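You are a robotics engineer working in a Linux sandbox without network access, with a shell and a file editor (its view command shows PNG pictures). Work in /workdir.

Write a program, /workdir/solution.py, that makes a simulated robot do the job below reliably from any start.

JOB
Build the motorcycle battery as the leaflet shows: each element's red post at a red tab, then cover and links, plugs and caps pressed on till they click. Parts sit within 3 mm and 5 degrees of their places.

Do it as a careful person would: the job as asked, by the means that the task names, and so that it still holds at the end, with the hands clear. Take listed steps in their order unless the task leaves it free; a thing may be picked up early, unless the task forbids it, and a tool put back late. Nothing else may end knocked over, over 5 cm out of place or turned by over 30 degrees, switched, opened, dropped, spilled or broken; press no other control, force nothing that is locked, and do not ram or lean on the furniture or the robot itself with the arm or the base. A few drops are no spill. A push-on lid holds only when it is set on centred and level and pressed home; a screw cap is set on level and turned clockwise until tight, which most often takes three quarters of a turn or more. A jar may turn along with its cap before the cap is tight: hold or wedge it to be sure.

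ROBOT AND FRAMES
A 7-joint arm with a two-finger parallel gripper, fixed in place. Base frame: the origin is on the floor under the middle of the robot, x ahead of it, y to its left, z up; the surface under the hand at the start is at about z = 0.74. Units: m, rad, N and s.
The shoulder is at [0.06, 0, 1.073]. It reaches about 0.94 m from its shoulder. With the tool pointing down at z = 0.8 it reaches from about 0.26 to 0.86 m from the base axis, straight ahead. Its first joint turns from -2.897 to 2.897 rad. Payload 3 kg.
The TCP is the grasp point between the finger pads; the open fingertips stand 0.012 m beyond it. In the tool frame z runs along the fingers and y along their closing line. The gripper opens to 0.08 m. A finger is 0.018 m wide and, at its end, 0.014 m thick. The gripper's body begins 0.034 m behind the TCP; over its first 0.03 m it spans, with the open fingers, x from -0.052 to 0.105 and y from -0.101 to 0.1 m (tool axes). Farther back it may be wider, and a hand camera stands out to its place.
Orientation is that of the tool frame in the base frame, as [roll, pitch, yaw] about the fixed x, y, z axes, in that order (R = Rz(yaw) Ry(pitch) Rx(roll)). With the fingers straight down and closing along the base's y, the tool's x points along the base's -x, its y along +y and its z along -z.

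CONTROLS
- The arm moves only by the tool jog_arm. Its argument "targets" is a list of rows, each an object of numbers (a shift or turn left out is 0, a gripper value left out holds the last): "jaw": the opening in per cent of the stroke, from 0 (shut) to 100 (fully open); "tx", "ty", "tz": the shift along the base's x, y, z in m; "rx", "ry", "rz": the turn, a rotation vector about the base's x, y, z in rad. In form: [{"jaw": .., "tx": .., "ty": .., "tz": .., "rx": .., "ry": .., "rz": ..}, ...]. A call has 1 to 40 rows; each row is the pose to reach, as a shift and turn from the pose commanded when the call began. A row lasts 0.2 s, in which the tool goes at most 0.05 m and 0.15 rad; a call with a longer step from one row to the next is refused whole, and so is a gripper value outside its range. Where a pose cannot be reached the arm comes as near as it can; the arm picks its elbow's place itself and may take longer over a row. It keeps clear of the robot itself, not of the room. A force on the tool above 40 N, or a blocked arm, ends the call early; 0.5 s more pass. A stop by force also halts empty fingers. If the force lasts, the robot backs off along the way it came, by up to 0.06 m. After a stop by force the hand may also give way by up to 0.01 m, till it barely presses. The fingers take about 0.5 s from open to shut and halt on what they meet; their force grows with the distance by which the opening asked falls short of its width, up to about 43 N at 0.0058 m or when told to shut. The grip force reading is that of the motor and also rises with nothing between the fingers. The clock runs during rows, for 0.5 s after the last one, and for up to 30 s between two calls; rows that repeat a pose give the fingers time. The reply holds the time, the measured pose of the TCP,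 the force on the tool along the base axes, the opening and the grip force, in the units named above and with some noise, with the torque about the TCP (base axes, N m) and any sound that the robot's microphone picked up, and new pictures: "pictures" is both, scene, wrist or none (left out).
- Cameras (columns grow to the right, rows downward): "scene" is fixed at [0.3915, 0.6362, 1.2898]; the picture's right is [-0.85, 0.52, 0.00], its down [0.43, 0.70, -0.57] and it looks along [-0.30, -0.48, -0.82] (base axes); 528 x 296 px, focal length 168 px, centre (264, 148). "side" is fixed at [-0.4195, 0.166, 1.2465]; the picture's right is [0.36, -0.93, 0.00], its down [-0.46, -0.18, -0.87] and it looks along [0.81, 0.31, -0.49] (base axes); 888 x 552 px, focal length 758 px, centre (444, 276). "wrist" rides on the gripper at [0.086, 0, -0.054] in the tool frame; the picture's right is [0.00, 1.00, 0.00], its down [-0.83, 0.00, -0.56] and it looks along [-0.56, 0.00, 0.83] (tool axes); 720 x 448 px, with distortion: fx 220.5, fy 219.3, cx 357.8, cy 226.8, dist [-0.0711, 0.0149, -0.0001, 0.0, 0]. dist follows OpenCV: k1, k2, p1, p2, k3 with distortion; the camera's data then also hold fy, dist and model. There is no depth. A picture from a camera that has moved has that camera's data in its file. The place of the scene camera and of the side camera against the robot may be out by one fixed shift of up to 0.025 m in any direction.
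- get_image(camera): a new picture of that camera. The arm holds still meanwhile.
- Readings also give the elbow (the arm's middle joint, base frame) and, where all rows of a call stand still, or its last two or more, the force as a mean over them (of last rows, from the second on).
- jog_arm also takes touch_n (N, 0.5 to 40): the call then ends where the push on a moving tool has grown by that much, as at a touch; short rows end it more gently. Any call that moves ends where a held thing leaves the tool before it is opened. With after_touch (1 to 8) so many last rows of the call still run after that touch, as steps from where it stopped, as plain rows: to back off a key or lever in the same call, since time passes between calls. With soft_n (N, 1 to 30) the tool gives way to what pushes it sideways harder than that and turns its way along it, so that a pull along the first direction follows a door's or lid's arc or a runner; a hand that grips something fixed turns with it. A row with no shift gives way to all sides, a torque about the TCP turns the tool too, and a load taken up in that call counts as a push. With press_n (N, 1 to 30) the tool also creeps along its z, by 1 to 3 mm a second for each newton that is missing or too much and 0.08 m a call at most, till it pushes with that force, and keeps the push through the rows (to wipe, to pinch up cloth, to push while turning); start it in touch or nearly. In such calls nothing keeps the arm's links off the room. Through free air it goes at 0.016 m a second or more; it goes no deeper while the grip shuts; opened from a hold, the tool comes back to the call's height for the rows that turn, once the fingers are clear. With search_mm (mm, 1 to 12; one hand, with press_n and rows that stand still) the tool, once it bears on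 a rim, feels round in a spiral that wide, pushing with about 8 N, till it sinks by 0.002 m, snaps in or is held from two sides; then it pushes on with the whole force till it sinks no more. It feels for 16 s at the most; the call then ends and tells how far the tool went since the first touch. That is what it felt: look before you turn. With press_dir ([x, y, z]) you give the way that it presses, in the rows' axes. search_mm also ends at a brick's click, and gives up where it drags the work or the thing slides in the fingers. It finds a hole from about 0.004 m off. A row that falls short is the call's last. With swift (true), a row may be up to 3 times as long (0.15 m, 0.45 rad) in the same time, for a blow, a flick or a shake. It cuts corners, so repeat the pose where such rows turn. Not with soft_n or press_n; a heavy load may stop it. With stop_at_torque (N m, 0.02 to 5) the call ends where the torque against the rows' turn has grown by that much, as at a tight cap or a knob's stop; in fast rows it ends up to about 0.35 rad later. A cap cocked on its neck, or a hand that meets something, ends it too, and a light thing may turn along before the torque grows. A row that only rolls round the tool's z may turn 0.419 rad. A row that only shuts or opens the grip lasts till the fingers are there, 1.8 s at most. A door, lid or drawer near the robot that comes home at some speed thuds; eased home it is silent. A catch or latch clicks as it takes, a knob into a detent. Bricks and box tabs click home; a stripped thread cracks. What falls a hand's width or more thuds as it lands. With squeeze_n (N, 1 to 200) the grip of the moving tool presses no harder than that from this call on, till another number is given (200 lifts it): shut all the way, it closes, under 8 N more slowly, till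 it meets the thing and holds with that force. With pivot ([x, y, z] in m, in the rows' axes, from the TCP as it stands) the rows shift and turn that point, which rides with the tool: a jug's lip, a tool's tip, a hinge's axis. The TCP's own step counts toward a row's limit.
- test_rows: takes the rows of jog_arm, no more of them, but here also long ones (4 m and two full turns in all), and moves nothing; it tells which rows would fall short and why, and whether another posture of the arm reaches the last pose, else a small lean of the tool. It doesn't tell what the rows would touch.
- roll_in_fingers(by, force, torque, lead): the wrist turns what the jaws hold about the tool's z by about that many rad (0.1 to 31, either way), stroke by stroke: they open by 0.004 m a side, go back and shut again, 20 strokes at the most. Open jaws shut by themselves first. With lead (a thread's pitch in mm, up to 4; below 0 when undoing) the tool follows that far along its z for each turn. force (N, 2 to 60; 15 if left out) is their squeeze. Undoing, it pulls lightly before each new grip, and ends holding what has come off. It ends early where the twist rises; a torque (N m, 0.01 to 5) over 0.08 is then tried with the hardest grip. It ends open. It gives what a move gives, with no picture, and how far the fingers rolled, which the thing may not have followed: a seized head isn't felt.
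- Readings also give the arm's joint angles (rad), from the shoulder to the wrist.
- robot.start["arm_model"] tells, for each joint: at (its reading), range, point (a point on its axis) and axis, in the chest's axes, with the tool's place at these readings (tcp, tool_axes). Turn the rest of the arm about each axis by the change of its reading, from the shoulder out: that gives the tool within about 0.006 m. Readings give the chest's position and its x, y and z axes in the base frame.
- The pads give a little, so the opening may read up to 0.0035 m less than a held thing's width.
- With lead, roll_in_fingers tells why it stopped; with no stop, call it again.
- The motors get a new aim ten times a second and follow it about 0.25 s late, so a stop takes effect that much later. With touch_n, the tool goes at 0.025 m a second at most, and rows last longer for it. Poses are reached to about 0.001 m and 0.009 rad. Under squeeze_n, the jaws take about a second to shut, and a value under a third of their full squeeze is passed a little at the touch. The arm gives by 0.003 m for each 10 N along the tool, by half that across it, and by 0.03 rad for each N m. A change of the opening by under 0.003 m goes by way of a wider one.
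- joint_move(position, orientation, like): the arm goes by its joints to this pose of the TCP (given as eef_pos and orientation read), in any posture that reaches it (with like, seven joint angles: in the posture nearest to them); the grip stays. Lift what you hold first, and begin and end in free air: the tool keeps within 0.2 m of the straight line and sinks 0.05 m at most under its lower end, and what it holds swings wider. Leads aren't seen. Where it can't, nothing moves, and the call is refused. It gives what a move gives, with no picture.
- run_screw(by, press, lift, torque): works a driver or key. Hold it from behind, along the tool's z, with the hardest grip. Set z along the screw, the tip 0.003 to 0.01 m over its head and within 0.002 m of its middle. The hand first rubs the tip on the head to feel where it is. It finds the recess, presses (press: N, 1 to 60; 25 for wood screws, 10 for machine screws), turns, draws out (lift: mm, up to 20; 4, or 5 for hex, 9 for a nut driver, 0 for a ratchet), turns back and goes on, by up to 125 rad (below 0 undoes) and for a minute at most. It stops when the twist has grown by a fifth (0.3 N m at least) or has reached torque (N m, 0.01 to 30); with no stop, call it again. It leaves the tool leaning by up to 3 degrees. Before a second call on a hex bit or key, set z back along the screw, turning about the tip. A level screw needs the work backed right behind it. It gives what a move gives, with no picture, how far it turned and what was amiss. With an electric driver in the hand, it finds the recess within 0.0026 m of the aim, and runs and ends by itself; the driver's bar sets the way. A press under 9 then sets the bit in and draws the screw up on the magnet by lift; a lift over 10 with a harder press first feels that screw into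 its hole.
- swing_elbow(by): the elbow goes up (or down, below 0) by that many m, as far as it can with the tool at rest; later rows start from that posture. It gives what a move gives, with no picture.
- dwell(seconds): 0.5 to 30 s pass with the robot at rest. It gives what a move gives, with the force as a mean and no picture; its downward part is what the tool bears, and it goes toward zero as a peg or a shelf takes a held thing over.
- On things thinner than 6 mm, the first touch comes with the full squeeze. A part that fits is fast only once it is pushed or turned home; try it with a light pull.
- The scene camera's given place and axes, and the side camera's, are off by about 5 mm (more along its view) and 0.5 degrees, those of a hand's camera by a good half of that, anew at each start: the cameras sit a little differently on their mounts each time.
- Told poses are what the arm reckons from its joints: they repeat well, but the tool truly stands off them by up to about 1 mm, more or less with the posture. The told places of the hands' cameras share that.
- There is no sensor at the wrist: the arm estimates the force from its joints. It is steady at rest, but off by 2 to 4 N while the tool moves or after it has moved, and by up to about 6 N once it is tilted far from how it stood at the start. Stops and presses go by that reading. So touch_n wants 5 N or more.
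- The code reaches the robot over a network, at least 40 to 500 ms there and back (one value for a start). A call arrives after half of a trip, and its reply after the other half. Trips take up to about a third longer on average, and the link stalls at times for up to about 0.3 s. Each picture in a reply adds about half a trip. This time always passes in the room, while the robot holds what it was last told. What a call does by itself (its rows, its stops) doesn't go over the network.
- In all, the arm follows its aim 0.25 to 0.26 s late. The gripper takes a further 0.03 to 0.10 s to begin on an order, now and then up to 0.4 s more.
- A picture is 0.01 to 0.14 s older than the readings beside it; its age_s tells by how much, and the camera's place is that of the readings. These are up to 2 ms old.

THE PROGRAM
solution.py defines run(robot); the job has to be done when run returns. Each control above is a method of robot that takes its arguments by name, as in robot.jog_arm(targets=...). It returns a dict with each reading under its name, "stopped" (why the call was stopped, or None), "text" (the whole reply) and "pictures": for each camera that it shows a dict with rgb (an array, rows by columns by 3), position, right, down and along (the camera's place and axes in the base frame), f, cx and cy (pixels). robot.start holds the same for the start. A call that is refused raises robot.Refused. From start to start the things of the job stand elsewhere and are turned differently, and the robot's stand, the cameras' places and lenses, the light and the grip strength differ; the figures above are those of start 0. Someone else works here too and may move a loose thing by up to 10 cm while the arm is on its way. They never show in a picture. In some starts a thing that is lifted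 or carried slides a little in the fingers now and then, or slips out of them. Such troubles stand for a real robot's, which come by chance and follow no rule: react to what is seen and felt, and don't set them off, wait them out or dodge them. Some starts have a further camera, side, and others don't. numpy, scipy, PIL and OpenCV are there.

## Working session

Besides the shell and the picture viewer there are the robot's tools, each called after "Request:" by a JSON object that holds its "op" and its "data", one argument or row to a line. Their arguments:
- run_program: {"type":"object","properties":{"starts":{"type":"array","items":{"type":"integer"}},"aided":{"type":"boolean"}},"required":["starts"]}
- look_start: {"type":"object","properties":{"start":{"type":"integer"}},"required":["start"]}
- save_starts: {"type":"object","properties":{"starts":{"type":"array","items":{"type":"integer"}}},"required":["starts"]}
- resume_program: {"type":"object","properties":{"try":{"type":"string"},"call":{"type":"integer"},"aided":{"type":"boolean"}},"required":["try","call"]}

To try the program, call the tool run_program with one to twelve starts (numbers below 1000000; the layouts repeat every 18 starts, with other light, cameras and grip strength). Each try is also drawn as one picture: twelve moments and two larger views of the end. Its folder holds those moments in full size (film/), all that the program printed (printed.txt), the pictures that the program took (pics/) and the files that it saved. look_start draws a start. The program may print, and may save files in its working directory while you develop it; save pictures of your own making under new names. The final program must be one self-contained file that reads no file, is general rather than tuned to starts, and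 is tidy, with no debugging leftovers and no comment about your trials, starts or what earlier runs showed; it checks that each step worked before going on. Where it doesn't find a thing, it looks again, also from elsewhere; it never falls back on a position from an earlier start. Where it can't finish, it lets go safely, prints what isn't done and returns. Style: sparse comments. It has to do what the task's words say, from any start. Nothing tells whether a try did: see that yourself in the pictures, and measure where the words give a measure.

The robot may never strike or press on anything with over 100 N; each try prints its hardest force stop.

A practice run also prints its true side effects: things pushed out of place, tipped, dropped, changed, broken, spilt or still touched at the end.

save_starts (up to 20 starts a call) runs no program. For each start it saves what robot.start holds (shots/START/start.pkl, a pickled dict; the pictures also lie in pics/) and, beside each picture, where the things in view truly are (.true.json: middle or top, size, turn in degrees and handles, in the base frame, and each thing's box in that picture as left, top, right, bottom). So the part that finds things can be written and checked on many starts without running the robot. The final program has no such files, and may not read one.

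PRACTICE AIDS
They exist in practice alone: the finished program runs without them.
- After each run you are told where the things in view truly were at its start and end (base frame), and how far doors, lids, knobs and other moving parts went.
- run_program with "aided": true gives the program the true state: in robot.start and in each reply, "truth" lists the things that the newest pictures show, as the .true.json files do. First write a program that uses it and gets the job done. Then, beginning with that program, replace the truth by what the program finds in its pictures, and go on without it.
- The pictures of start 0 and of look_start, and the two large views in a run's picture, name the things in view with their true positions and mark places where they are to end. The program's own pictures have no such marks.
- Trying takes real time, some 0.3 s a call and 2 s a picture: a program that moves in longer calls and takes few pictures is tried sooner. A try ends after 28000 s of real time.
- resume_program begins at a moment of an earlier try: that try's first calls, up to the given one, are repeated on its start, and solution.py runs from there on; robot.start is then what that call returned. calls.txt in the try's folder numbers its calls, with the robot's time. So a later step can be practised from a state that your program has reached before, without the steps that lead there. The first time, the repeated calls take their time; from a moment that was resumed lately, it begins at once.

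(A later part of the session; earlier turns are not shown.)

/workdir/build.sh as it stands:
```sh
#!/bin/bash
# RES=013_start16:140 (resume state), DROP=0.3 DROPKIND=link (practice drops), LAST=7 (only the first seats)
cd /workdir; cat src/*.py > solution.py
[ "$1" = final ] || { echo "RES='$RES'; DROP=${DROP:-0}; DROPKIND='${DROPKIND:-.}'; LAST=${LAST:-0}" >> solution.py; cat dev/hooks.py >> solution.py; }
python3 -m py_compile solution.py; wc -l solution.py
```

```bash
cd /workdir && cat src/f_plan.py
```

```text
# ---------------------------------------------------------------- choosing grasps

MARGINS = np.array([1.5, 3, 5, 8, 12]) * MM
CROWDING = (np.inf, 2, 1, 0.6, 0.3)
REGRASP_COST, LAST_RESORT = 6, 45
ARM_RADIUS = 0.055


def posture(tools):
    """About where the arm is for each tool pose: the middles of balls that fill its wrist and forearm, the wrist's
    own first, and how far the last joint is from its middle."""
    x, y, z, tcp = np.moveaxis(tools[:, :3], -1, 0)
    flange = tcp - 0.2064 * z
    forearm = unit(unit((flange - SHOULDER) * [1, 1, 0]) - 0.4 * UP)
    offset = unit(forearm - z * np.sum(forearm * z, 1, keepdims=True))
    roll = np.degrees(np.arctan2(-np.sum(offset * y, 1), -np.sum(offset * x, 1)))
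    wrist, left = flange - 0.088 * offset, np.cross(offset, z)
    balls = [wrist - back * forearm + aside * left for back, aside in ((0, 0), (0, 0.085), (0.08, 0.07), (0.2, 0))]
    return np.stack(balls + [flange, flange + 0.035 * left], 1), (roll - MIDDLE_ROLL + 180) % 360 - 180


class Terrain:
    """Height maps of the bench, grown sideways by each of the margins. A pose that clears them can rise straight up."""

    LOW, SIZE = np.array([-650, -520]), np.array([1400, 970])

    def __init__(self, world, *but):
        self.back = inverse(world.bench)
        self.heights = np.zeros((len(MARGINS), *self.SIZE), np.float32)
        for heights, margin in zip(self.heights, MARGINS):
            heights[:, :int(world.front_edge - margin / MM - self.LOW[1])] = -0.1
        for shape, T in world.bodies(but):
            for (normals, offsets, _), corners in zip(shape.solids, shape.corners):
                self.add(self.back @ T, normals, offsets, corners)
        coarse = self.heights[0].reshape(self.SIZE[0] // 10, 10, -1).max(1).reshape(self.SIZE[0] // 10, -1, 10).max(2)
        ball = ARM_RADIUS ** 2 - np.sum((grid(range(-5, 6), range(-5, 6)) * 10 * MM) ** 2, 1).reshape(11, 11)
        self.under_arm = grey_dilation(coarse, footprint=ball > 0, structure=np.sqrt(np.abs(ball)))

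    def add(self, T, normals, offsets, corners):
        normals = normals @ T[:3, :3].T
        offsets = offsets + normals @ T[:3, 3]
        corners = carry(T, corners)[:, :2] / MM - self.LOW
        x0, y0 = np.clip(corners.min(0) - 17, 0, self.SIZE - 1).astype(int)
        x1, y1 = np.clip(corners.max(0) + 19, 1, self.SIZE).astype(int)
        cells = (grid(range(x0, x1), range(y0, y1)) + self.LOW) * MM
        rise = np.where(np.abs(normals[:, 2]) < 1e-3, 1e-3, normals[:, 2])[:, None]
        planes = ((offsets[:, None] - normals[:, :2] @ cells.T) / rise).astype(np.float32)
        up = rise[:, 0] > 0
        for heights, margin in zip(self.heights, MARGINS):
            grown = planes + (margin * np.linalg.norm(normals[:, :2], axis=1, keepdims=True) / rise).astype(np.float32)
            top = grown[up].min(0)
            top = np.where(top >= grown[~up].max(0), top, -1).reshape(x1 - x0, y1 - y0)
            np.maximum(heights[x0:x1, y0:y1], top, out=heights[x0:x1, y0:y1])

    def locate(self, placed):
        """The map cells under points of the bench frame."""
        return [np.clip(placed[..., i] / MM + (0.5 - int(self.LOW[i])), 0, self.SIZE[i] - 1).astype(np.int32)
                for i in (0, 1)]

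    def gaps(self, poses, points, levels):
        """For each of the height maps, how far points that ride with each pose are above it."""
        placed = carry((self.back @ poses).astype(np.float32), points.astype(np.float32))
        x, y = self.locate(placed)
        cells = x * int(self.SIZE[1]) + y
        return (placed[..., 2] - heights.take(cells) for heights in levels)

    def headroom(self, tools):
        """How far the wrist and forearm stay above everything."""
        balls = carry(self.back, posture(tools)[0])
        x, y = self.locate(balls)
        return np.min(balls[..., 2] - self.under_arm[x // 10, y // 10], 1)

    def crowding(self, tools, shut, opened):
        """A cost for how near the hand and arm come to things; infinite where they would touch."""
        points, tips = hand_points(shut, opened)
        headroom = self.headroom(tools)
        cost = np.where(headroom > 8 * MM, (np.maximum(35 * MM - headroom, 0) / (12 * MM)) ** 2, np.inf)
        for gap, margin, penalty in zip(self.gaps(tools, points, self.heights), MARGINS, CROWDING):
            cost[np.any(gap < np.where(tips, 0.7 * MM, margin + 2 * MM).astype(np.float32), 1)] += penalty
        return cost

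    def lift(self, tools, load, floor=0.0):
        """How far each tool pose has to rise for the arm, the open hand and its load to pass well over everything."""
        tools, points = np.array(tools), np.vstack([hand_points(0, WIDE_OPEN)[0], load])
        gap, = self.gaps(tools, points, [np.maximum(self.heights[-1], floor)])
        return np.maximum(10 * MM - gap.min(1), 35 * MM - self.headroom(tools))

    def is_bare(self, x, y, radius):
        x0, y0 = np.array([x, y]).astype(int) - radius - self.LOW
        return self.heights[0, x0:x0 + 2 * radius, y0:y0 + 2 * radius].max() <= 0


@dataclass
class Move:
    """One step of a part toward its seat; pick and place are tool poses.

    The way is "seat", "stopover" (to be grasped anew), "hang" (a fallen element, lifted by its posts), "haul" (drawn
    along under the fingertips) or "pinch" (taken anyhow, to get it into the open).
    """
    cost: float
    way: str
    thing: Thing
    width: float
    pick: np.ndarray
    place: np.ndarray


class Planner:
    def __init__(self, world, arm):
        self.world, self.arm = world, arm
        self.unreachable, self.failed = [], []

    def strain(self, tools):
        """A cost for how near the arm comes to its limits, infinite beyond them, and for poses that have failed."""
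        balls, roll = posture(tools)
        wrist = balls[:, 0] - SHOULDER
        stretch, beside = np.linalg.norm(wrist, axis=1), np.linalg.norm(wrist[:, :2], axis=1)
        cost = (np.maximum(stretch - 0.66, 0) / 0.03) ** 2 + (roll / 150) ** 4 + (np.maximum(0.3 - beside, 0) / 0.05) ** 2
        cost[(stretch > 0.714) | (beside < 0.2) | (np.abs(roll) > 155)] = np.inf
        for poses, degrees, radius, penalty in ((self.unreachable, 9, 12, np.inf), (self.failed, 18, 25, 2)):
            for T in poses:
                alike = np.sum(tools[:, :3, :3] * T[:3, :3], (1, 2)) > 1 + 2 * np.cos(np.radians(degrees))
                cost[alike & (np.linalg.norm(tools[:, :3, 3] - T[:3, 3], axis=1) < radius * MM)] += penalty
        return cost

    def confirm(self, tool):
        """Ask the robot whether it reaches a pose from above, and remember if it doesn't."""
        if self.arm.can_reach(shift(z=80) @ tool, tool):
            return True
        self.unreachable.append(tool)
        return False

    def effort(self, tools, terrain, shut, opened):
        cost = (np.degrees(np.arccos(np.clip(-tools[:, 2, 2], -1, 1))) / 22) ** 2 + self.strain(tools)
        usable = np.isfinite(cost)
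        if usable.any():
            cost[usable] += terrain.crowding(tools[usable], shut, opened)
        return cost

    def options(self, kind, T, terrain, opening, wanted=True, steepest=56, stay=False):
        """For each grasp, the best tool pose on a part at T and its cost."""
        grasps, widths, _ = kind.grasps
        tools = (T @ np.array([turn("z", spin) for spin in kind.spins]))[None] @ grasps[:, None]
        level = np.abs(tools[..., 2, 1]) < (0.09 if kind.cue else 0.6)
        usable = (-tools[..., 2, 2] > np.cos(np.radians(steepest))) & level & np.reshape(wanted, (-1, 1))
        cost = np.full(usable.shape, np.inf)
        for width in set(widths):
            chosen = usable & (widths == width)[:, None]
            cost[chosen] = self.effort(tools[chosen], terrain, width, width + opening)
        if stay:
            cost += 0.1 * (3 - np.sum(tools[..., :3, :3] * self.arm.pose[:3, :3], (-2, -1)))
        best = np.arange(len(cost)), cost.argmin(1)
        return cost[best], tools[best]

    def bare_spots(self, terrain, inset):
        """A few free places on the table, at a distance from its front edge."""
        y = self.world.front_edge + inset
        bare = [x for x in range(-360, 400, 20) if terrain.is_bare(x, y, 38)]
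        return [self.world.bench @ shift(x, y) for x in bare[::max(1, len(bare) // 5)]]

    def detours(self, things, terrains, seating):
        """For each small part, the best move to a stopover from which a new grasp gets it further."""
        kind, everything = things[0].kind, Terrain(self.world)
        grasps, widths, holding = kind.grasps
        upright, lying = kind.rests[0][::4], kind.rests[2][::2]
        rows = [(30, upright), (60, lying)] + [(inset, upright) for inset in (80, 140) if kind is LINK]
        leavings, retaking = [], []
        for inset, rests in rows:
            for spot, rest in itertools.product(self.bare_spots(everything, inset), rests):
                leavings.append(self.options(kind, spot @ rest, everything, OPEN_TO_TAKE))
                retaking.append(leavings[-1][0])
                # A link that is let go on one long edge drops onto its base.
                for roll in (-25, 25) if kind is LINK and rests is upright else ():
                    tipped = spot @ rest @ shift(z=3.6) @ turn("x", roll)
                    cost, tools = self.options(kind, tipped, everything, OPEN_TO_TAKE)
                    leavings.append((cost + 1, tools))
                    retaking.append(retaking[-1])
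        if not leavings:
            return
        leaving, retaking = np.array([cost for cost, _ in leavings]) + holding + REGRASP_COST, np.array(retaking)
        rest_of_way = holding + seating
        for _ in range(3):
            onward = np.min(retaking + rest_of_way, 1, keepdims=True)
            rest_of_way = np.minimum(rest_of_way, np.min(leaving + onward, 0))
        for thing, terrain in zip(things, terrains):
            taking, picks = self.options(kind, thing.pose, terrain, OPEN_TO_TAKE, stay=True)
            total = taking + leaving + onward
            s, g = np.unravel_index(total.argmin(), total.shape)
            yield Move(total[s, g], "stopover", thing, widths[g], picks[g], leavings[s][1][g])

    def hangs(self, things, terrains, seating):
        for thing, terrain in zip(things, terrains):
            taking, picks = self.options(ELEMENT, thing.pose, terrain, OPEN_TO_TAKE, stay=True)
            g = np.argmin(taking + ELEMENT.grasps[2])
            yield Move(taking[g] + seating.min() + 2 * REGRASP_COST, "hang", thing, ELEMENT.grasps[1][g], picks[g], None)

    def hauls(self, things, terrains, seating):
        """Moves that draw a large part to where it is easier to take; at a cost, it may push small parts ahead."""
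        for thing, terrain in zip(things, terrains):
            kind = thing.kind
            spots = [carry(thing.pose, point * MM) for point, normal in kind.flats if (thing.pose[2, :3] @ normal) > 0.9]
            presses = np.array([pose(spot) @ pointing(heading, tilt) @ shift(-9 * np.sign(tilt), 0, -12) for spot in spots
                                for heading, tilt in grid(range(0, 360, 15), range(-40, 45, 5))]).reshape(-1, 4, 4)
            cost = self.effort(presses, terrain, 0, 0)
            if not np.isfinite(cost).any():
                continue
            press, inward = presses[cost.argmin()], unit((SHOULDER - thing.middle) * [1, 1, 0])
            skin, ridge = np.vstack([kind.shape.hull, kind.shape.points[::2]]), (2 if kind is COVER else 9) * MM
            small = [other for other in self.world.loose if other.kind.cue]
            rest_of_way = kind.grasps[2] + (seating if kind is COVER else 20)
            for ground, extra in ((terrain, 0), (Terrain(self.world, thing, *small), 18)):
                for swing in range(-75, 90, 15) if kind is COVER else range(-180, 180, 30):
                    way = carry(turn("z", swing), inward)
                    steps = np.array([pose(way * far * MM) for far in range(10, 110, 10)])
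                    gap = next(ground.gaps(steps @ thing.pose, skin, ground.heights[1:2])).min(1)
                    free = (gap > -ridge) & np.isfinite(self.effort(steps @ press, ground, 0, 0))
                    for step in steps[1:np.cumprod(free).sum()][::-3]:
                        taking = self.options(kind, step @ thing.pose, terrain, OPEN_TO_TAKE)[0]
                        onward = min(np.min(taking + rest_of_way), 70 - 100 * step[:3, 3] @ inward)
                        pushing = extra * (1 + 10 * np.linalg.norm(step[:3, 3]))
                        yield Move(onward + REGRASP_COST + pushing, "haul", thing, 0, press, step @ press)

    def pinches(self, things, terrains):
        """Moves that take a small part from any side, which turns it in the fingers, and put it on a bare spot."""
        spots = [spot for inset in (60, 140) for spot in self.bare_spots(Terrain(self.world), inset)]
        for thing, terrain in zip(things, terrains) if spots else ():
            hull = carry(thing.pose, thing.kind.shape.hull) - thing.middle
            for heading in range(0, 360, 15):
                along, across, _ = carry(turn("z", -heading), hull).T
                width, reach = 4 * np.ceil(np.ptp(across) / MM / 4), np.ptp(along) / MM / 4
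                base = pose(thing.middle + UP * hull[:, 2].min()) @ turn("z", heading)
                picks = np.array([base @ shift(x, 0, z + 9 * np.sin(np.radians(abs(tilt)))) @ pointing(0, tilt)
                                  @ shift(z=-12) for x, z, tilt in grid((0, -reach, reach), (2, 5), range(-45, 50, 5))])
                cost = self.effort(picks, terrain, width, width + OPEN_TO_TAKE) + np.repeat((0, 3, 3), len(picks) // 3)
                pick = picks[cost.argmin()]
                places = np.array([spot @ turn("z", yaw) @ inverse(base) @ pick
                                   for spot in spots for yaw in range(0, 360, 45)])
                leaving = self.effort(places, terrain, width, width + OPEN_TO_TAKE)
                yield Move(LAST_RESORT + cost.min() + leaving.min(), "pinch", thing, width, pick, places[leaving.argmin()])

    def cheapest(self, things, seat):
        """The best move toward the seat for any of the things."""
        kind = things[0].kind
        _, widths, holding = kind.grasps
        seating, places = self.options(kind, seat, Terrain(self.world), OPEN_TO_LEAVE, steepest=kind.lean)
        terrains = [Terrain(self.world, thing) for thing in things]
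        moves = []
        for thing, terrain in zip(things, terrains):
            taking, picks = self.options(kind, thing.pose, terrain, OPEN_TO_TAKE, np.isfinite(seating), stay=True)
            total = taking + holding + seating
            g = total.argmin()
            moves.append(Move(total[g], "seat", thing, widths[g], picks[g], places[g]))
        if min(move.cost for move in moves) > seating.min() + REGRASP_COST + 3:
            moves += {COVER: self.hauls, ELEMENT: self.hangs}.get(kind, self.detours)(things, terrains, seating)
        if min(move.cost for move in moves) > LAST_RESORT and np.isfinite(seating.min()) and kind is not COVER:
            moves += self.hauls(things, terrains, seating) if kind is ELEMENT else self.pinches(things, terrains)
        return min(moves, key=lambda move: move.cost)

    def plan(self, things, seat):
        """The best move that the arm can reach, if there is one."""
        for _ in range(10):
            move = self.cheapest(things, seat)
            if not np.isfinite(move.cost):
                break
            if self.confirm(move.pick) and (move.place is None or self.confirm(move.place)):
                return move
        return None

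    def free_pocket(self, grip):
        """A rest pose in the rack, or else on the table, for an element that has this pose in the hand."""
        terrain = Terrain(self.world)
        pockets = [T for shape, T in self.world.fixtures if shape is POCKET and all(
            np.linalg.norm((thing.middle - T[:3, 3])[:2]) > 60 * MM for thing in self.world.loose)]
        rests = np.array([T @ turn("z", yaw) for T in pockets + self.bare_spots(terrain, 70) for yaw in (0, 180)])
        cost = self.effort(rests.reshape(-1, 4, 4) @ inverse(grip), terrain, 61, 73)
        cost[2 * len(pockets):] += 10
        if not np.isfinite(cost).any():
            raise Trouble("there is no place to stand the element")
        return rests[cost.argmin()]

    def vantage(self, point, mount, heading=90, away=0.23):
        """A tool pose from which the camera sees a point from near above, looking about along a bench heading."""
        terrain = Terrain(self.world)
        choices = grid(range(-180, 180, 15), (-25, -15, -5, 5, 15, 25))
        heading = heading + bearing(self.world.bench[:3, 0])
        behind = pose(-carry(mount, away * UP))
        tools = np.array([pose(point) @ pointing(heading + swing, tilt) @ behind for swing, tilt in choices])
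        tools[:, 2, 3] += np.maximum(terrain.lift(tools, np.zeros((0, 3)), 30 * MM), 0)
        cost = self.strain(tools) + (choices[:, 0] / 45) ** 2 + ((choices[:, 1] + 25) / 30) ** 2
        for tool in tools[np.argsort(cost)[:min(8, np.isfinite(cost).sum())]]:
            if self.arm.can_reach(tool):
                return tool
        raise Trouble("no place to look from is in reach")
```

```bash
cd /workdir && cat src/g_job.py; cat dev/hooks.py
```

```text
# ---------------------------------------------------------------- the job

@dataclass(eq=False)
class Seat:
    """A part's place, in the frame of the case (elements, cover) or of the cover (the rest)."""
    name: str
    kind: Kind
    place: np.ndarray


def leaflet_order():
    seats = [Seat(f"element {i + 1}", ELEMENT, shift(CELLS[i], 0, 12) @ turn("z", 180 * (i % 2)))
             for i in (0, 2, 4, 1, 3, 5)]
    seats.append(Seat("cover", COVER, shift(z=RIM - 6)))
    seats += [Seat(f"link {i + 1}-{i + 2}", LINK, shift(CELLS[i] + 16.5, -POST if i % 2 else POST, 15))
              for i in (0, 2, 4, 1, 3)]
    seats += [Seat(cap.name, cap, shift(CELLS[i], -POST, 15)) for cap, i in ((RED_CAP, 0), (BLUE_CAP, 5))]
    # The end plugs go first: with a neighbour in, there is no room for the fingers beside the caps.
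    return seats + [Seat(f"plug {i + 1}", PLUG, shift(CELLS[i], 0, 17.3)) for i in (0, 5, 1, 2, 3, 4)]


OVER_CASE = [shift(x, y, z) @ pointing(heading, tilt) for x, y, z, heading, tilt in
             ((0, 0, 220, 90, -20), (10, 0, 200, 0, 0), (0, 20, 165, 90, 0), (-10, 0, 190, 180, 0))]
SURVEY = ((-270, -10), (-130, -150), (70, -150), (290, -140), (380, -40), (240, 50))
LOOSE_GRIP, FULL_GRIP = 200, 200
FEELING = [(0, 0)] + [(radius * np.cos(a), radius * np.sin(a))
                      for radius, angles in ((1.4, (0, 180, 90, 270)), (2.5, (0, 180, 60, 240, 120, 300)))
                      for a in np.radians(angles)]


class Job:
    def __init__(self, robot):
        self.arm = Arm(robot)
        self.mount, self.gain = NOMINAL_MOUNT, np.ones(3)
        self.world = self.planner = None
        self.held = self.origin = self.width = None
        self.filled = {}

    # ------------------------------------------------------------ looking

    def view(self, reply=None):
        reply = reply or self.arm.reply
        return View(reply["pictures"]["wrist"], tool_pose(reply), reply["width"], self.mount, self.gain)

    def find_bench(self):
        """Look round for the case, and end over it with all of it in view."""
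        arm, start = self.arm, bearing(self.arm.pose[:3, 3])
        lookouts = [turn("z", np.clip(start + swing, -150, 150)) @ shift(520, 0, 1100) @ pointing(0, -10)
                    for swing in (0, -35, 35, -70, 70, -105, 105)]
        for lookout in [shift(z=max(0, 1100 - arm.pose[2, 3] / MM)) @ arm.pose] + lookouts:
            arm.move(pose(UP * max(0, lookout[2, 3] - arm.pose[2, 3])) @ arm.pose, lookout, opening=WIDE_OPEN, look=True)
            bench = find_case(self.view())
            for _ in range(3):
                if bench is None or not arm.can_reach(bench @ OVER_CASE[0]):
                    break
                arm.move(bench @ OVER_CASE[0], look=True)
                guess, bench = bench, find_case(self.view())
                if bench is not None and distance(guess, bench) < 20 * MM:
                    return bench
        raise Trouble("the case was not found")

    def get_bearings(self):
        """Find the case, measure how the camera sits on the hand, and map the bench."""
        bench, replies = self.find_bench(), [self.arm.reply]
        for tool in OVER_CASE[1:]:
            self.arm.move(bench @ tool, look=True)
            replies.append(self.arm.reply)
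        self.mount, bench, support = calibrate([self.view(reply) for reply in replies[1:]], bench)
        if support < 0.5:
            raise Trouble("the pictures of the case don't agree")
        self.gain = white_balance(self.view(replies[0]), bench)
        views = [self.view(replies[i]) for i in (0, 1, 3)]
        self.world = World(bench, views)
        self.planner = Planner(self.world, self.arm)
        self.world.observe(views[0])

    def look_from(self, tool):
        self.travel(tool, opening=WIDE_OPEN, look=True)
        view = self.view()
        self.world.observe(view)
        return view

    def look_at(self, point, heading=90):
        return self.look_from(self.planner.vantage(point, self.mount, heading))

    def survey(self, heading=90, until=lambda: False):
        for x, y in SURVEY:
            if not until():
                self.look_at(carry(self.world.bench, np.array([x, y, 0]) * MM), heading)

    def loose(self, kind):
        """The loose parts of a kind; looks for them, from several sides, if none is known."""
        for heading in (90, 20, 160):
            self.survey(heading, until=lambda: self.world.of_kind(kind))
        if not self.world.of_kind(kind):
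            raise Trouble(f"no {kind.name} was found")
        return self.world.of_kind(kind)

    # ------------------------------------------------------------ moving parts

    def load(self):
        """Points on the held part, in tool axes."""
        if self.held is None:
            return np.zeros((0, 3))
        corners = self.held.kind.shape.hull / MM
        return carry(self.held.pose, box_skin(corners.min(0), corners.max(0), 12) * MM)

    def travel(self, goal, **options):
        """Go up, over everything on the way, and straight down to the goal."""
        here, terrain = self.arm.pose, Terrain(self.world)
        way = np.array([here] + between(here, goal, 10 * MM, 0.06))
        floor = 130 if self.held is None and self.world.missing(ELEMENT) else 30
        height = max(np.max(way[:, 2, 3] + terrain.lift(way, self.load(), floor * MM)), here[2, 3], goal[2, 3])
        up, over = (pose(UP * (height - T[2, 3])) @ T for T in (here, goal))
        if height > here[2, 3] + 2 * MM:
            self.arm.move(up)
        self.arm.move(*([over, goal] if height > goal[2, 3] + 2 * MM else [goal]), **options)

    def has_grip(self):
        return abs(self.arm.width / MM + 0.5 - self.width) < 2.5

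    def sight(self, seat):
        """Go over a part that suits the seat and find it afresh from there; gives the move to make with it."""
        kind, target = seat.kind, self.target(seat)
        headings = iter((90, 20, 160))
        for _ in range(8):
            move = self.planner.plan(self.loose(kind), target)
            if move is None:
                heading = next(headings, None)
                if heading is None:
                    break
                self.survey(heading)
                for thing in self.world.of_kind(kind):
                    self.look_at(thing.middle, heading)
                continue
            hover = shift(z=60 if kind is ELEMENT else 80) @ move.pick
            hover[2, 3] += max(0, Terrain(self.world).lift([hover], self.load())[0])
            expected = move.thing.middle
            view = self.look_from(hover)
            seen = [other for other in self.world.of_kind(kind)
                    if view in other.views and np.linalg.norm(other.middle - expected) < 15 * MM]
            if not seen:
                if move.thing in self.world.loose:
                    self.world.loose.remove(move.thing)
                view = self.look_at(expected)
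                seen = [other for other in self.world.of_kind(kind)
                        if view in other.views and np.linalg.norm(other.middle - expected) < 5 * MM]
            move = seen and self.planner.plan(seen, target)
            if move:
                return move
        raise Trouble(f"no way was found to take the {kind.name}")

    def haul(self, move):
        arm = self.arm
        self.travel(shift(z=25) @ move.pick, opening=move.width)
        if arm.lower(31 * MM, 10, 1.5 * MM):
            end = pose(move.place[:3, 3] - move.pick[:3, 3]) @ arm.pose
            arm.send([arm.pose] * 3 + between(arm.pose, end, 4 * MM), press_dir=[0, 0, -1],
                     press_n=14 if move.thing.kind is COVER else 24)
            move.thing.pose = pose((arm.pose - move.pick)[:3, 3] * [1, 1, 0]) @ move.thing.pose
        arm.send([shift(z=15) @ arm.pose])
        self.look_at(move.thing.middle)

    def take(self, move):
        arm, thing = self.arm, move.thing
        self.planner.failed.append(move.pick)
        # The way in is as upright as the pads allow.
        up = unit(UP - move.pick[:3, 1] * move.pick[2, 1])
        up /= up[2]
        start = pose(22 * MM * up) @ move.pick
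        if angle_between(arm.pose, start) > 15 or np.linalg.norm((arm.pose - start)[:2, 3]) > 15 * MM:
            self.travel(shift(z=38) @ start, opening=move.width + OPEN_TO_TAKE)
        arm.settle(start, opening=move.width + OPEN_TO_TAKE)
        arm.lower(arm.pose[2, 3] - move.pick[2, 3], 9, 4 * MM, up)
        if arm.pose[2, 3] - move.pick[2, 3] > 3 * MM:
            raise Trouble(f"the fingers met something on the way down to the {thing.kind.name}")
        arm.grip(0, squeeze_n=LOOSE_GRIP if move.way == "hang" else FULL_GRIP)
        self.width = max(arm.width / MM, 7) if move.way == "pinch" else move.width
        if not self.has_grip():
            arm.grip(move.width + OPEN_TO_TAKE)
            raise Trouble(f"the fingers didn't close on the {thing.kind.name} as they should")
        self.planner.failed.pop()
        self.world.loose.remove(thing)
        self.held, self.origin = Thing(thing.kind, inverse(move.pick) @ thing.pose), thing.pose

    def measure_grip(self, view, tips=(0,)):
        """Find how the part sits in the fingers, where it may have slid or tipped."""
        shape, pivot = self.held.kind.shape, view.tool
        expected = pivot @ self.held.pose
        spread = (1.5, 0.5, 1.5, 0.5, 2, 0.5 if len(self.held.kind.spins) < 3 else 0)
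        best = fit([view], shape, expected, spread, pivot=pivot)
        for x, z, tip in np.vstack([grid((0, -4, 4), (0, 4, 8), (0, -8, 8)), grid([0], (0, 4), tips)]):
            if best[1] < 0.6:
                guess = pivot @ shift(x, 0, z) @ turn("y", tip) @ self.held.pose
                best = max(best, fit([view], shape, guess, spread, pivot=pivot, reaches=(6, 4, 2.5, 1.5)),
                           key=lambda result: result[1] - angle_between(result[0], expected) / 50 / len(tips))
        if best[1] < 0.35 or not self.has_grip():
            raise Trouble(f"the {self.held.kind.name} is not in the fingers as it should be")
        self.held.pose = inverse(pivot) @ best[0]

    def stand_up(self):
        """Let a fallen element swing down from a loose grip on its posts, and stand it in the rack."""
        arm, held = self.arm, self.held
        heading = bearing(arm.pose[:3, 1]) - 90
        lag = 25 * np.sign(held.pose[:3, 2] @ arm.pose[:3, :3].T @ pointing(heading)[:3, 0])
        top = pose(np.r_[arm.pose[:2, 3], TABLE + 0.27])
        arm.move(pose(UP * (top - arm.pose)[2, 3]) @ arm.pose, stride=15 * MM)
        # Friction keeps it from hanging straight, so the hand leans past it once.
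        arm.move(top @ pointing(heading, lag), top @ pointing(heading))
        arm.grip(0, squeeze_n=FULL_GRIP, pictures="wrist")
        held.pose = inverse(shift(z=105) @ pointing(0 if held.pose[1, 1] > 0 else 180))
        self.measure_grip(self.view(), range(-64, 70, 8))
        self.origin = self.planner.free_pocket(held.pose)
        self.set_down(self.origin)

    def target(self, seat):
        return (self.world.cover.pose if seat.kind.cue else self.world.case) @ seat.place

    def locate_battery(self, view, held=()):
        """Measure the case, or the cover once it is on, anew from this posture of the arm."""
        world = self.world
        shape, T = world.cover.body if world.cover else (CASE, world.case)
        blockers = [thing.body for thing in world.built + world.loose if thing is not world.cover] + list(held)
        T, support, count = fit([view], shape, T, (1.5, 1.5, 1, 0, 0, 0.5), blockers)
        if support > 0.45 and count > 60:
            if world.cover:
                world.cover.pose = T
            else:
                world.case = T

    def take_aim(self, seat, seated):
        """The tool pose that seats the held part, from one picture of both the part and its place.

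        seated is the pose that the part is to have, seen from its seat.
        """
        kind = seat.kind
        goal = self.target(seat) @ seated @ inverse(self.held.pose)
        ahead = unit(-goal[:3, 0] * [1, 1, 0]) * {ELEMENT: 45, COVER: 110}.get(kind, 0) * MM
        sighting = pose(ahead + UP * (kind.entry + 20) * MM) @ goal
        sighting[2, 3] += max(0, Terrain(self.world).lift([sighting], self.load())[0])
        self.travel(sighting, look=True)
        view = self.view()
        self.measure_grip(view)
        self.locate_battery(view, [(kind.shape, view.tool @ self.held.pose)])
        return self.target(seat) @ seated @ inverse(self.held.pose)

    def set_in(self, seat, move):
        """Lower the held part into its seat, feeling round for it if it lands on an edge."""
        kind, arm = seat.kind, self.arm
        seated = inverse(self.target(seat)) @ move.place @ self.held.pose
        stride = {ELEMENT: 5, COVER: 2.5}.get(kind, 1.5) * MM
        for x, y in FEELING:
            goal = self.take_aim(seat, seated)
            aside = unit(goal[:3, 0] * [1, 1, 0]) * x + unit(goal[:3, 1] * [1, 1, 0]) * y
            above = pose((aside + UP * (kind.entry + 4)) * MM) @ goal
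            arm.settle(above)
            touched = arm.lower(arm.pose[2, 3] - goal[2, 3] + 9 * MM, 8, stride)
            if not self.has_grip():
                raise Trouble(f"the {kind.name} left the fingers")
            if touched and arm.pose[2, 3] - goal[2, 3] < 3 * MM and (not kind.clicks or self.press_home()):
                return
            arm.move(pose(UP * (above[2, 3] - arm.pose[2, 3])) @ arm.pose, stride=15 * MM)
        raise Trouble(f"{seat.name} doesn't go into its place")

    def press_home(self):
        for force in (8, 14, 22):
            if not self.arm.heard("snap"):
                self.arm.lower(18 * MM, force, 1 * MM)
        return self.arm.heard("snap")

    def let_go(self):
        thing, self.held = Thing(self.held.kind, self.arm.pose @ self.held.pose), None
        self.arm.grip(max(self.width, self.arm.width / MM) + OPEN_TO_LEAVE)
        self.arm.move(shift(z=30) @ self.arm.pose, stride=20 * MM)
        return thing

    def set_down(self, resting, measure=True):
        """Stand or lay the held part on the table."""
        arm = self.arm
        self.travel(shift(z=60 if measure or self.held.kind.cue else 130) @ resting @ inverse(self.held.pose), look=measure)
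        if measure:
            self.measure_grip(self.view())
            arm.settle(shift(z=16) @ resting @ inverse(self.held.pose))
        level = (resting @ inverse(self.held.pose))[2, 3]
        # A touch that comes early is tried once more, as it may have been noise.
        for _ in range(2):
            if arm.pose[2, 3] > level + 4 * MM:
                arm.lower(arm.pose[2, 3] - level + 8 * MM, 6, (1.5 if measure else 3) * MM)
        thing = self.let_go()
        self.world.loose.append(thing)
        self.look_at(thing.middle)

    def shows_seated(self, seat, thing):
        """Whether the newest picture shows the part in its place."""
        view = self.view()
        self.locate_battery(view, [thing.body])
        blockers = [(CASE, self.world.case)] * (seat.kind is ELEMENT)
        blockers += [other.body for other in self.world.built if other.kind is not COVER and other is not thing]
        spread = (2, 2, 0, 0, 0, 2) if len(seat.kind.spins) < 3 else (2, 2, 0, 0, 0, 0)
        T, support, _ = fit([view], seat.kind.shape, self.target(seat), spread, blockers)
        self.debug = support, inverse(self.target(seat)) @ T
        if support > 0.45 and distance(T, self.target(seat)) < 3 * MM:
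            thing.pose = T
            return True
        return False

    def fill(self, seat):
        for _ in range(7):
            move = self.sight(seat)
            if move.way == "haul":
                self.haul(move)
                continue
            self.take(move)
            if move.way == "seat":
                break
            if move.way == "hang":
                self.stand_up()
            else:
                self.set_down(move.place @ self.held.pose, measure=move.way == "stopover")
        else:
            raise Trouble(f"the {seat.kind.name} could not be got into a good grip")
        self.set_in(seat, move)
        thing = self.let_go()
        self.arm.move(shift(z=55) @ self.arm.pose, opening=WIDE_OPEN, look=True)
        seen = self.shows_seated(seat, thing)
        self.world.built.append(thing)
        if seat.kind is COVER:
            self.world.cover = thing
        for heading in (20, 160):
            if not seen:
                self.look_at(thing.middle, heading)
                seen = self.shows_seated(seat, thing)
        self.filled[seat] = seen

    def press_loosened(self):
        """If a cap or plug was heard to come loose, press on each until all have clicked again."""
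        arm, pressed = self.arm, [thing for thing in self.world.built if thing.kind.clicks]
        for thing in sorted(pressed, key=lambda thing: distance(thing.pose, arm.pose)):
            if arm.clicked < len(pressed):
                top = thing.pose @ shift(z=thing.kind.shape.hull[:, 2].max() / MM + 12)
                above = pose(top[:3, 3] + 8 * MM * UP) @ pointing(bearing(self.world.bench[:3, 1]))
                self.travel(shift(z=25) @ above, opening=0)
                arm.settle(above)
                self.press_home()
                arm.move(shift(z=40) @ arm.pose)
        return arm.clicked >= len(pressed)

    def recover(self):
        """Put down what is held, and look for what was dropped or missed."""
        world, held = self.world, self.held
        if held is not None:
            self.arm.grip(0)
        if held is not None and self.arm.width > 5 * MM:
            self.set_down(self.origin, measure=False)
            return
        spot = np.r_[self.arm.pose[:2, 3], TABLE + 0.06 * (held is not None and held.kind is ELEMENT)]
        known = held and len(world.of_kind(held.kind))
        self.held = None
        for heading in (90, 160, 20):
            self.look_at(spot, heading)
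            if held is None or len(world.of_kind(held.kind)) > known:
                break

    def build(self, seats):
        self.get_bearings()
        self.survey()
        for seat in seats:
            for attempt in range(7):
                try:
                    if attempt:
                        self.recover()
                    self.fill(seat)
                    break
                except Trouble as trouble:
                    print(f"{seat.name}: {trouble}")
            else:
                raise Trouble(f"{seat.name} could not be set in")
        if not self.press_loosened():
            print("a cap or plug has come loose")


def run(robot):
    job, seats = Job(robot), leaflet_order()
    try:
        job.build(seats)
    except Trouble as trouble:
        print(f"stopped: {trouble}")
    missing = [seat.name for seat in seats if not job.filled.get(seat)]
    print(f"not done: {', '.join(missing)}" if missing else "the battery is built")


# DEV HOOKS
import re, pickle, time, traceback, io
np.set_printoptions(suppress=True, precision=1, linewidth=200)
_run = run
_log = open("trace.txt", "w", buffering=1) if __name__ != "offline" else None
_n = [0]; _pics = []; _J = [None]; _t0 = time.time()
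def T_(*a): print(*a, file=_log)
def bp(T):
    W = _J[0].world
    if W is None: return (T[:3, 3] * 1000).round(1)
    L = inverse(W.bench) @ T
    return (L[:3, 3] * 1000).round(1)
def tp(T):
    W = _J[0].world
    L = T if W is None else inverse(W.bench) @ T
    return "%s h%.0f t%.0f" % ((L[:3, 3] * 1000).round(1), bearing(L[:3, 1]) - 90, np.degrees(np.arcsin(-L[2, 0])))
def d6(T): return np.r_[T[:3, 3] * 1000, np.degrees(rotvec(T))].round(1)
class Spy:
    def __init__(s, r): s._r = r; s.start = r.start; s.Refused = r.Refused
    def __getattr__(s, name):
        def call(**k):
            l = getattr(s._r, name)(**k); _n[0] += 1
            if name == "test_rows":
                if "every row is in reach" not in l["text"]: T_(_n[0], "test", l["text"][:200].replace("\n", " "))
                return l
            T_(_n[0], "t%.0f/%.0f" % (l["time"], time.time() - _t0), len(k.get("targets", ())), {a: b for a, b in k.items() if a != "targets"} or "", tp(tool_pose(l)), "w%.1f" % (l["width"] * 1000), "F", np.array(l["wrist_force"]), re.sub(r"stopped in row (\d+): the force on the tool changed by as much.*", r"touch\1", l["stopped"] or ""), l.get("heard") or "")
            if l.get("pictures"):
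                l["n"] = _n[0]
                _pics.append({a: ({c: {x: y for x, y in p.items() if x != "rgb"} for c, p in b.items()} if a == "pictures" else b) for a, b in l.items()})
                cv2.imwrite("v%04d.png" % _n[0], np.ascontiguousarray(l["pictures"]["wrist"]["rgb"][..., ::-1]))
            return l
        return call
def wrap(cls, name, after):
    f = getattr(cls, name)
    def g(s, *a, **k):
        t = time.process_time(); r = f(s, *a, **k); after(s, r, a, time.process_time() - t); return r
    setattr(cls, name, g)
_states = {}
def state():
    J = _J[0]; W = J.world
    return dict(mount=J.mount, gain=J.gain, bench=W.bench, case=W.case, edge=W.front_edge, tape=W.tape, holes=W.holes, fix=[({id(CASE): "CASE", id(NEST): "NEST", id(NEXT_STATION): "NEXT_STATION", id(LEAFLET): "LEAFLET", id(STRIP): "STRIP", id(POCKET): "POCKET"}[id(s)], T) for s, T in W.fixtures],
                loose=[(t.kind.name, t.pose) for t in W.loose], built=[(t.kind.name, t.pose) for t in W.built], held=J.held and (J.held.kind.name, J.held.pose))
def _obs(s, r, a, t):
    T_("   saw", [len(s.of_kind(k)) for k in (ELEMENT, COVER, LINK, PLUG, RED_CAP, BLUE_CAP)], "cpu%.1f" % t); _states[_n[0]] = state()
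wrap(World, "observe", _obs)
wrap(Planner, "plan", lambda s, r, a, t: T_("   plan none") if r is None else T_("   plan", r.thing.kind.name, bp(pose(r.thing.middle)), "up%.0f" % r.thing.pose[2, 2], "cost%.1f" % r.cost, "pick", tp(r.pick), "place", r.place is None or tp(r.place), r.way, "cpu%.1f" % t))
_mg = Job.measure_grip
def _mg2(s, view, *a):
    b = s.held.pose; _states[_n[0]] = state(); _mg(s, view, *a)
    T_("   grip", d6(s.held.pose @ inverse(b)), "sup%.2f" % fit([view], s.held.kind.shape, view.tool @ s.held.pose, (.1, 0, 0, 0, 0, 0), reaches=(1.5,))[1]); _states[_n[0]] = state()
Job.measure_grip = _mg2
wrap(Job, "locate_battery", lambda s, r, a, t: T_("   battery", d6(inverse(s.world.bench) @ (s.world.cover.pose if s.world.cover else s.world.case))))
wrap(Job, "take_aim", lambda s, r, a, t: T_("   aim", tp(r)))
def _seated(s, r, a, t):
    T_("   SEATED" if r else "   NOT SEATED", a[0].name, "sup%.2f" % s.debug[0], d6(s.debug[1])); _states[_n[0]] = state()
wrap(Job, "shows_seated", _seated)
wrap(Job, "get_bearings", lambda s, r, a, t: T_("   mount", d6(inverse(NOMINAL_MOUNT) @ s.mount), "bench", d6(s.world.bench), "edge", s.world.front_edge, s.world.tape, [(d6(T), round(x, 2)) for T, x in getattr(s.world, "debug", [])]))
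wrap(Job, "__init__", lambda s, r, a, t: _J.__setitem__(0, s))
_print = print
def print(*a, **k):
    _print(*a, **k)
    if "file" not in k:
        _print("!!", *a, file=_log); pickle.dump((_pics, _states), open("log.pkl", "wb"))
def run(robot):
    try:
        _run(Spy(robot))
    except Exception:
        print(traceback.format_exc()[-900:])
    finally:
        pickle.dump((_pics, _states), open("log.pkl", "wb")); print("calls", _n[0], "real %.0f s cpu %.0f mem %d" % (time.time() - _t0, time.process_time(), __import__("resource").getrusage(0).ru_maxrss // 1000))

if RES:
    def _resumed(s):
        _, st = pickle.load(open("/workdir/runs/%s/log.pkl" % RES.split(":")[0], "rb"))
        st = st[max(k for k in st if k <= int(RES.split(":")[1]))]
        K = {k.name: k for k in (ELEMENT, COVER) + SMALL_KINDS}
        W = s.world = World.__new__(World); s.mount, s.gain = st["mount"], st["gain"]
        W.bench, W.case, W.front_edge, W.holes, W.tape = st["bench"], st["case"], st["edge"], st["holes"], st["tape"]
        W.fixtures = [(globals()[k], T) for k, T in st["fix"]]; W.loose = [Thing(K[k], T) for k, T in st["loose"]]; W.built = [Thing(K[k], T) for k, T in st["built"]]
        W.cover = next((t for t in W.built if t.kind is COVER), None); s.planner = Planner(W, s.arm)
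        s.arm.clicked = sum(t.kind.clicks for t in W.built); _states[0] = state()
    Job.get_bearings = _resumed
    _fill = Job.fill; _sv = Job.survey
    def _survey(s, *a, **k):
        if a or k: _sv(s, *a, **k)
    Job.survey = _survey
    def _fill2(s, seat):
        if len(s.filled) < len(s.world.built): s.filled[seat] = True
        else: _fill(s, seat)
    Job.fill = _fill2
if LAST:
    _lo = leaflet_order
    leaflet_order = lambda: _lo()[:LAST]
if DROP:
    import random as _random
    _move = Arm.move; _rng = _random.Random()
    _dropped = []
    def _move2(s, *goals, **k):
        J = _J[0]; h = J.held
        if h is not None and re.search(DROPKIND, h.kind.name) and _dropped.count(len(J.world.built)) < 1 and "stride" not in k and _rng.random() < DROP:
            way = between(s.pose, goals[0], 5 * MM); T = _rng.choice(way)
            _move(s, T); _dropped.append(len(J.world.built))
            s.send([s.pose] * 4, min(80, J.width + 12)); s.send([shift(z=30) @ s.pose], 0)
            T_("!! DEV DROP", h.kind.name, "from", bp(T @ h.pose)); raise Trouble("dev drop")
        _move(s, *goals, **k)
    Arm.move = _move2
```

```bash
cd /workdir && ./build.sh && cat dev/tr.sh && ls runs && tail -c 1500 dev/lg.py
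```

```text
1819 solution.py
#!/bin/bash
cut -c1-${W:-165} /workdir/runs/$1*/trace.txt | sed 's/stopped in row/row/; s/: the held thing left the tool.*/ LEFT/; s/{.pictures.: .wrist.}/PIC/; s/ cpu[0-9.]*$//; s/\([0-9]\) t\([0-9]*\)\/[0-9]*/\1 t\2/; s/  */ /g' | grep -v "saw\|^ battery"
002_start1
003_start0
004_start0
005_start0
006_start0
007_start0
008_start1
008_start10
008_start11
008_start13
008_start14
008_start16
008_start2
008_start4
008_start6
008_start8
009_start0
010_start1
010_start2
010_start3
010_start4
010_start5
010_start6
011_start1
011_start12
011_start2
011_start3
011_start4
011_start6
012_start8
013_start11
013_start12
013_start13
013_start14
013_start16
013_start4
013_start6
013_start8
014_start16
015_start16
5); W.searching=False; W.cover=next((t for t in W.built if t.kind is COVER),None); return W
    def held(s,n):
        h=s.state(n)['held']; return h and Thing(KINDS[h[0]],h[1])
def draw(v,bodies,col=(255,0,255),im=None):
    im=np.ascontiguousarray(v.rgb.clip(0,255).astype(np.uint8)) if im is None else im
    for s,T in bodies:
        if not len(s.points): continue
        i,_,_=visible_edges(v,s,T,[])
        for p in v.project(carry(T,s.points[i])): cv2.circle(im,tuple((p*16).astype(int).tolist()),6,col,-1,cv2.LINE_AA,4)
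    return im
def ov(view,items,size=480,pad=12,box=None,reach=1.5,gamma=1):
    F=[(find_edges(view,s,T,b,reach),T) for s,T,b in items]
    px=np.vstack([view.project(carry(T,f[0])) for f,T in F]); st=np.concatenate([f[3] for f,T in F]); got=np.vstack([f[1] for f,T in F])
    if box is None:
        if not len(px): return np.zeros((size,size,3),np.uint8)
        lo=np.maximum(px.min(0)-pad,0).astype(int);hi=np.minimum(px.max(0)+pad,view.size).astype(int)
    else: lo,hi=np.array(box[:2]),np.array(box[2:])
    k=size/max(hi-lo)
    im=cv2.resize(255*(view.rgb[lo[1]:hi[1],lo[0]:hi[0]]/255)**gamma,None,fx=k,fy=k,interpolation=cv2.INTER_CUBIC).clip(0,255).astype(np.uint8)
    for p,s,q in zip(px,st,got):
        ok=s>0.3 and np.linalg.norm(p-q)<0.8
        cv2.circle(im,tuple((((p-lo+.5)*k-.5)*16).astype(int).tolist()),20,(0,255,0) if ok else (255,0,255),-1,cv2.LINE_AA,4)
    return im
def d6(T): return np.r_[T[:3, 3] * 1000, np.degrees(rotvec(T))].round(1)
```

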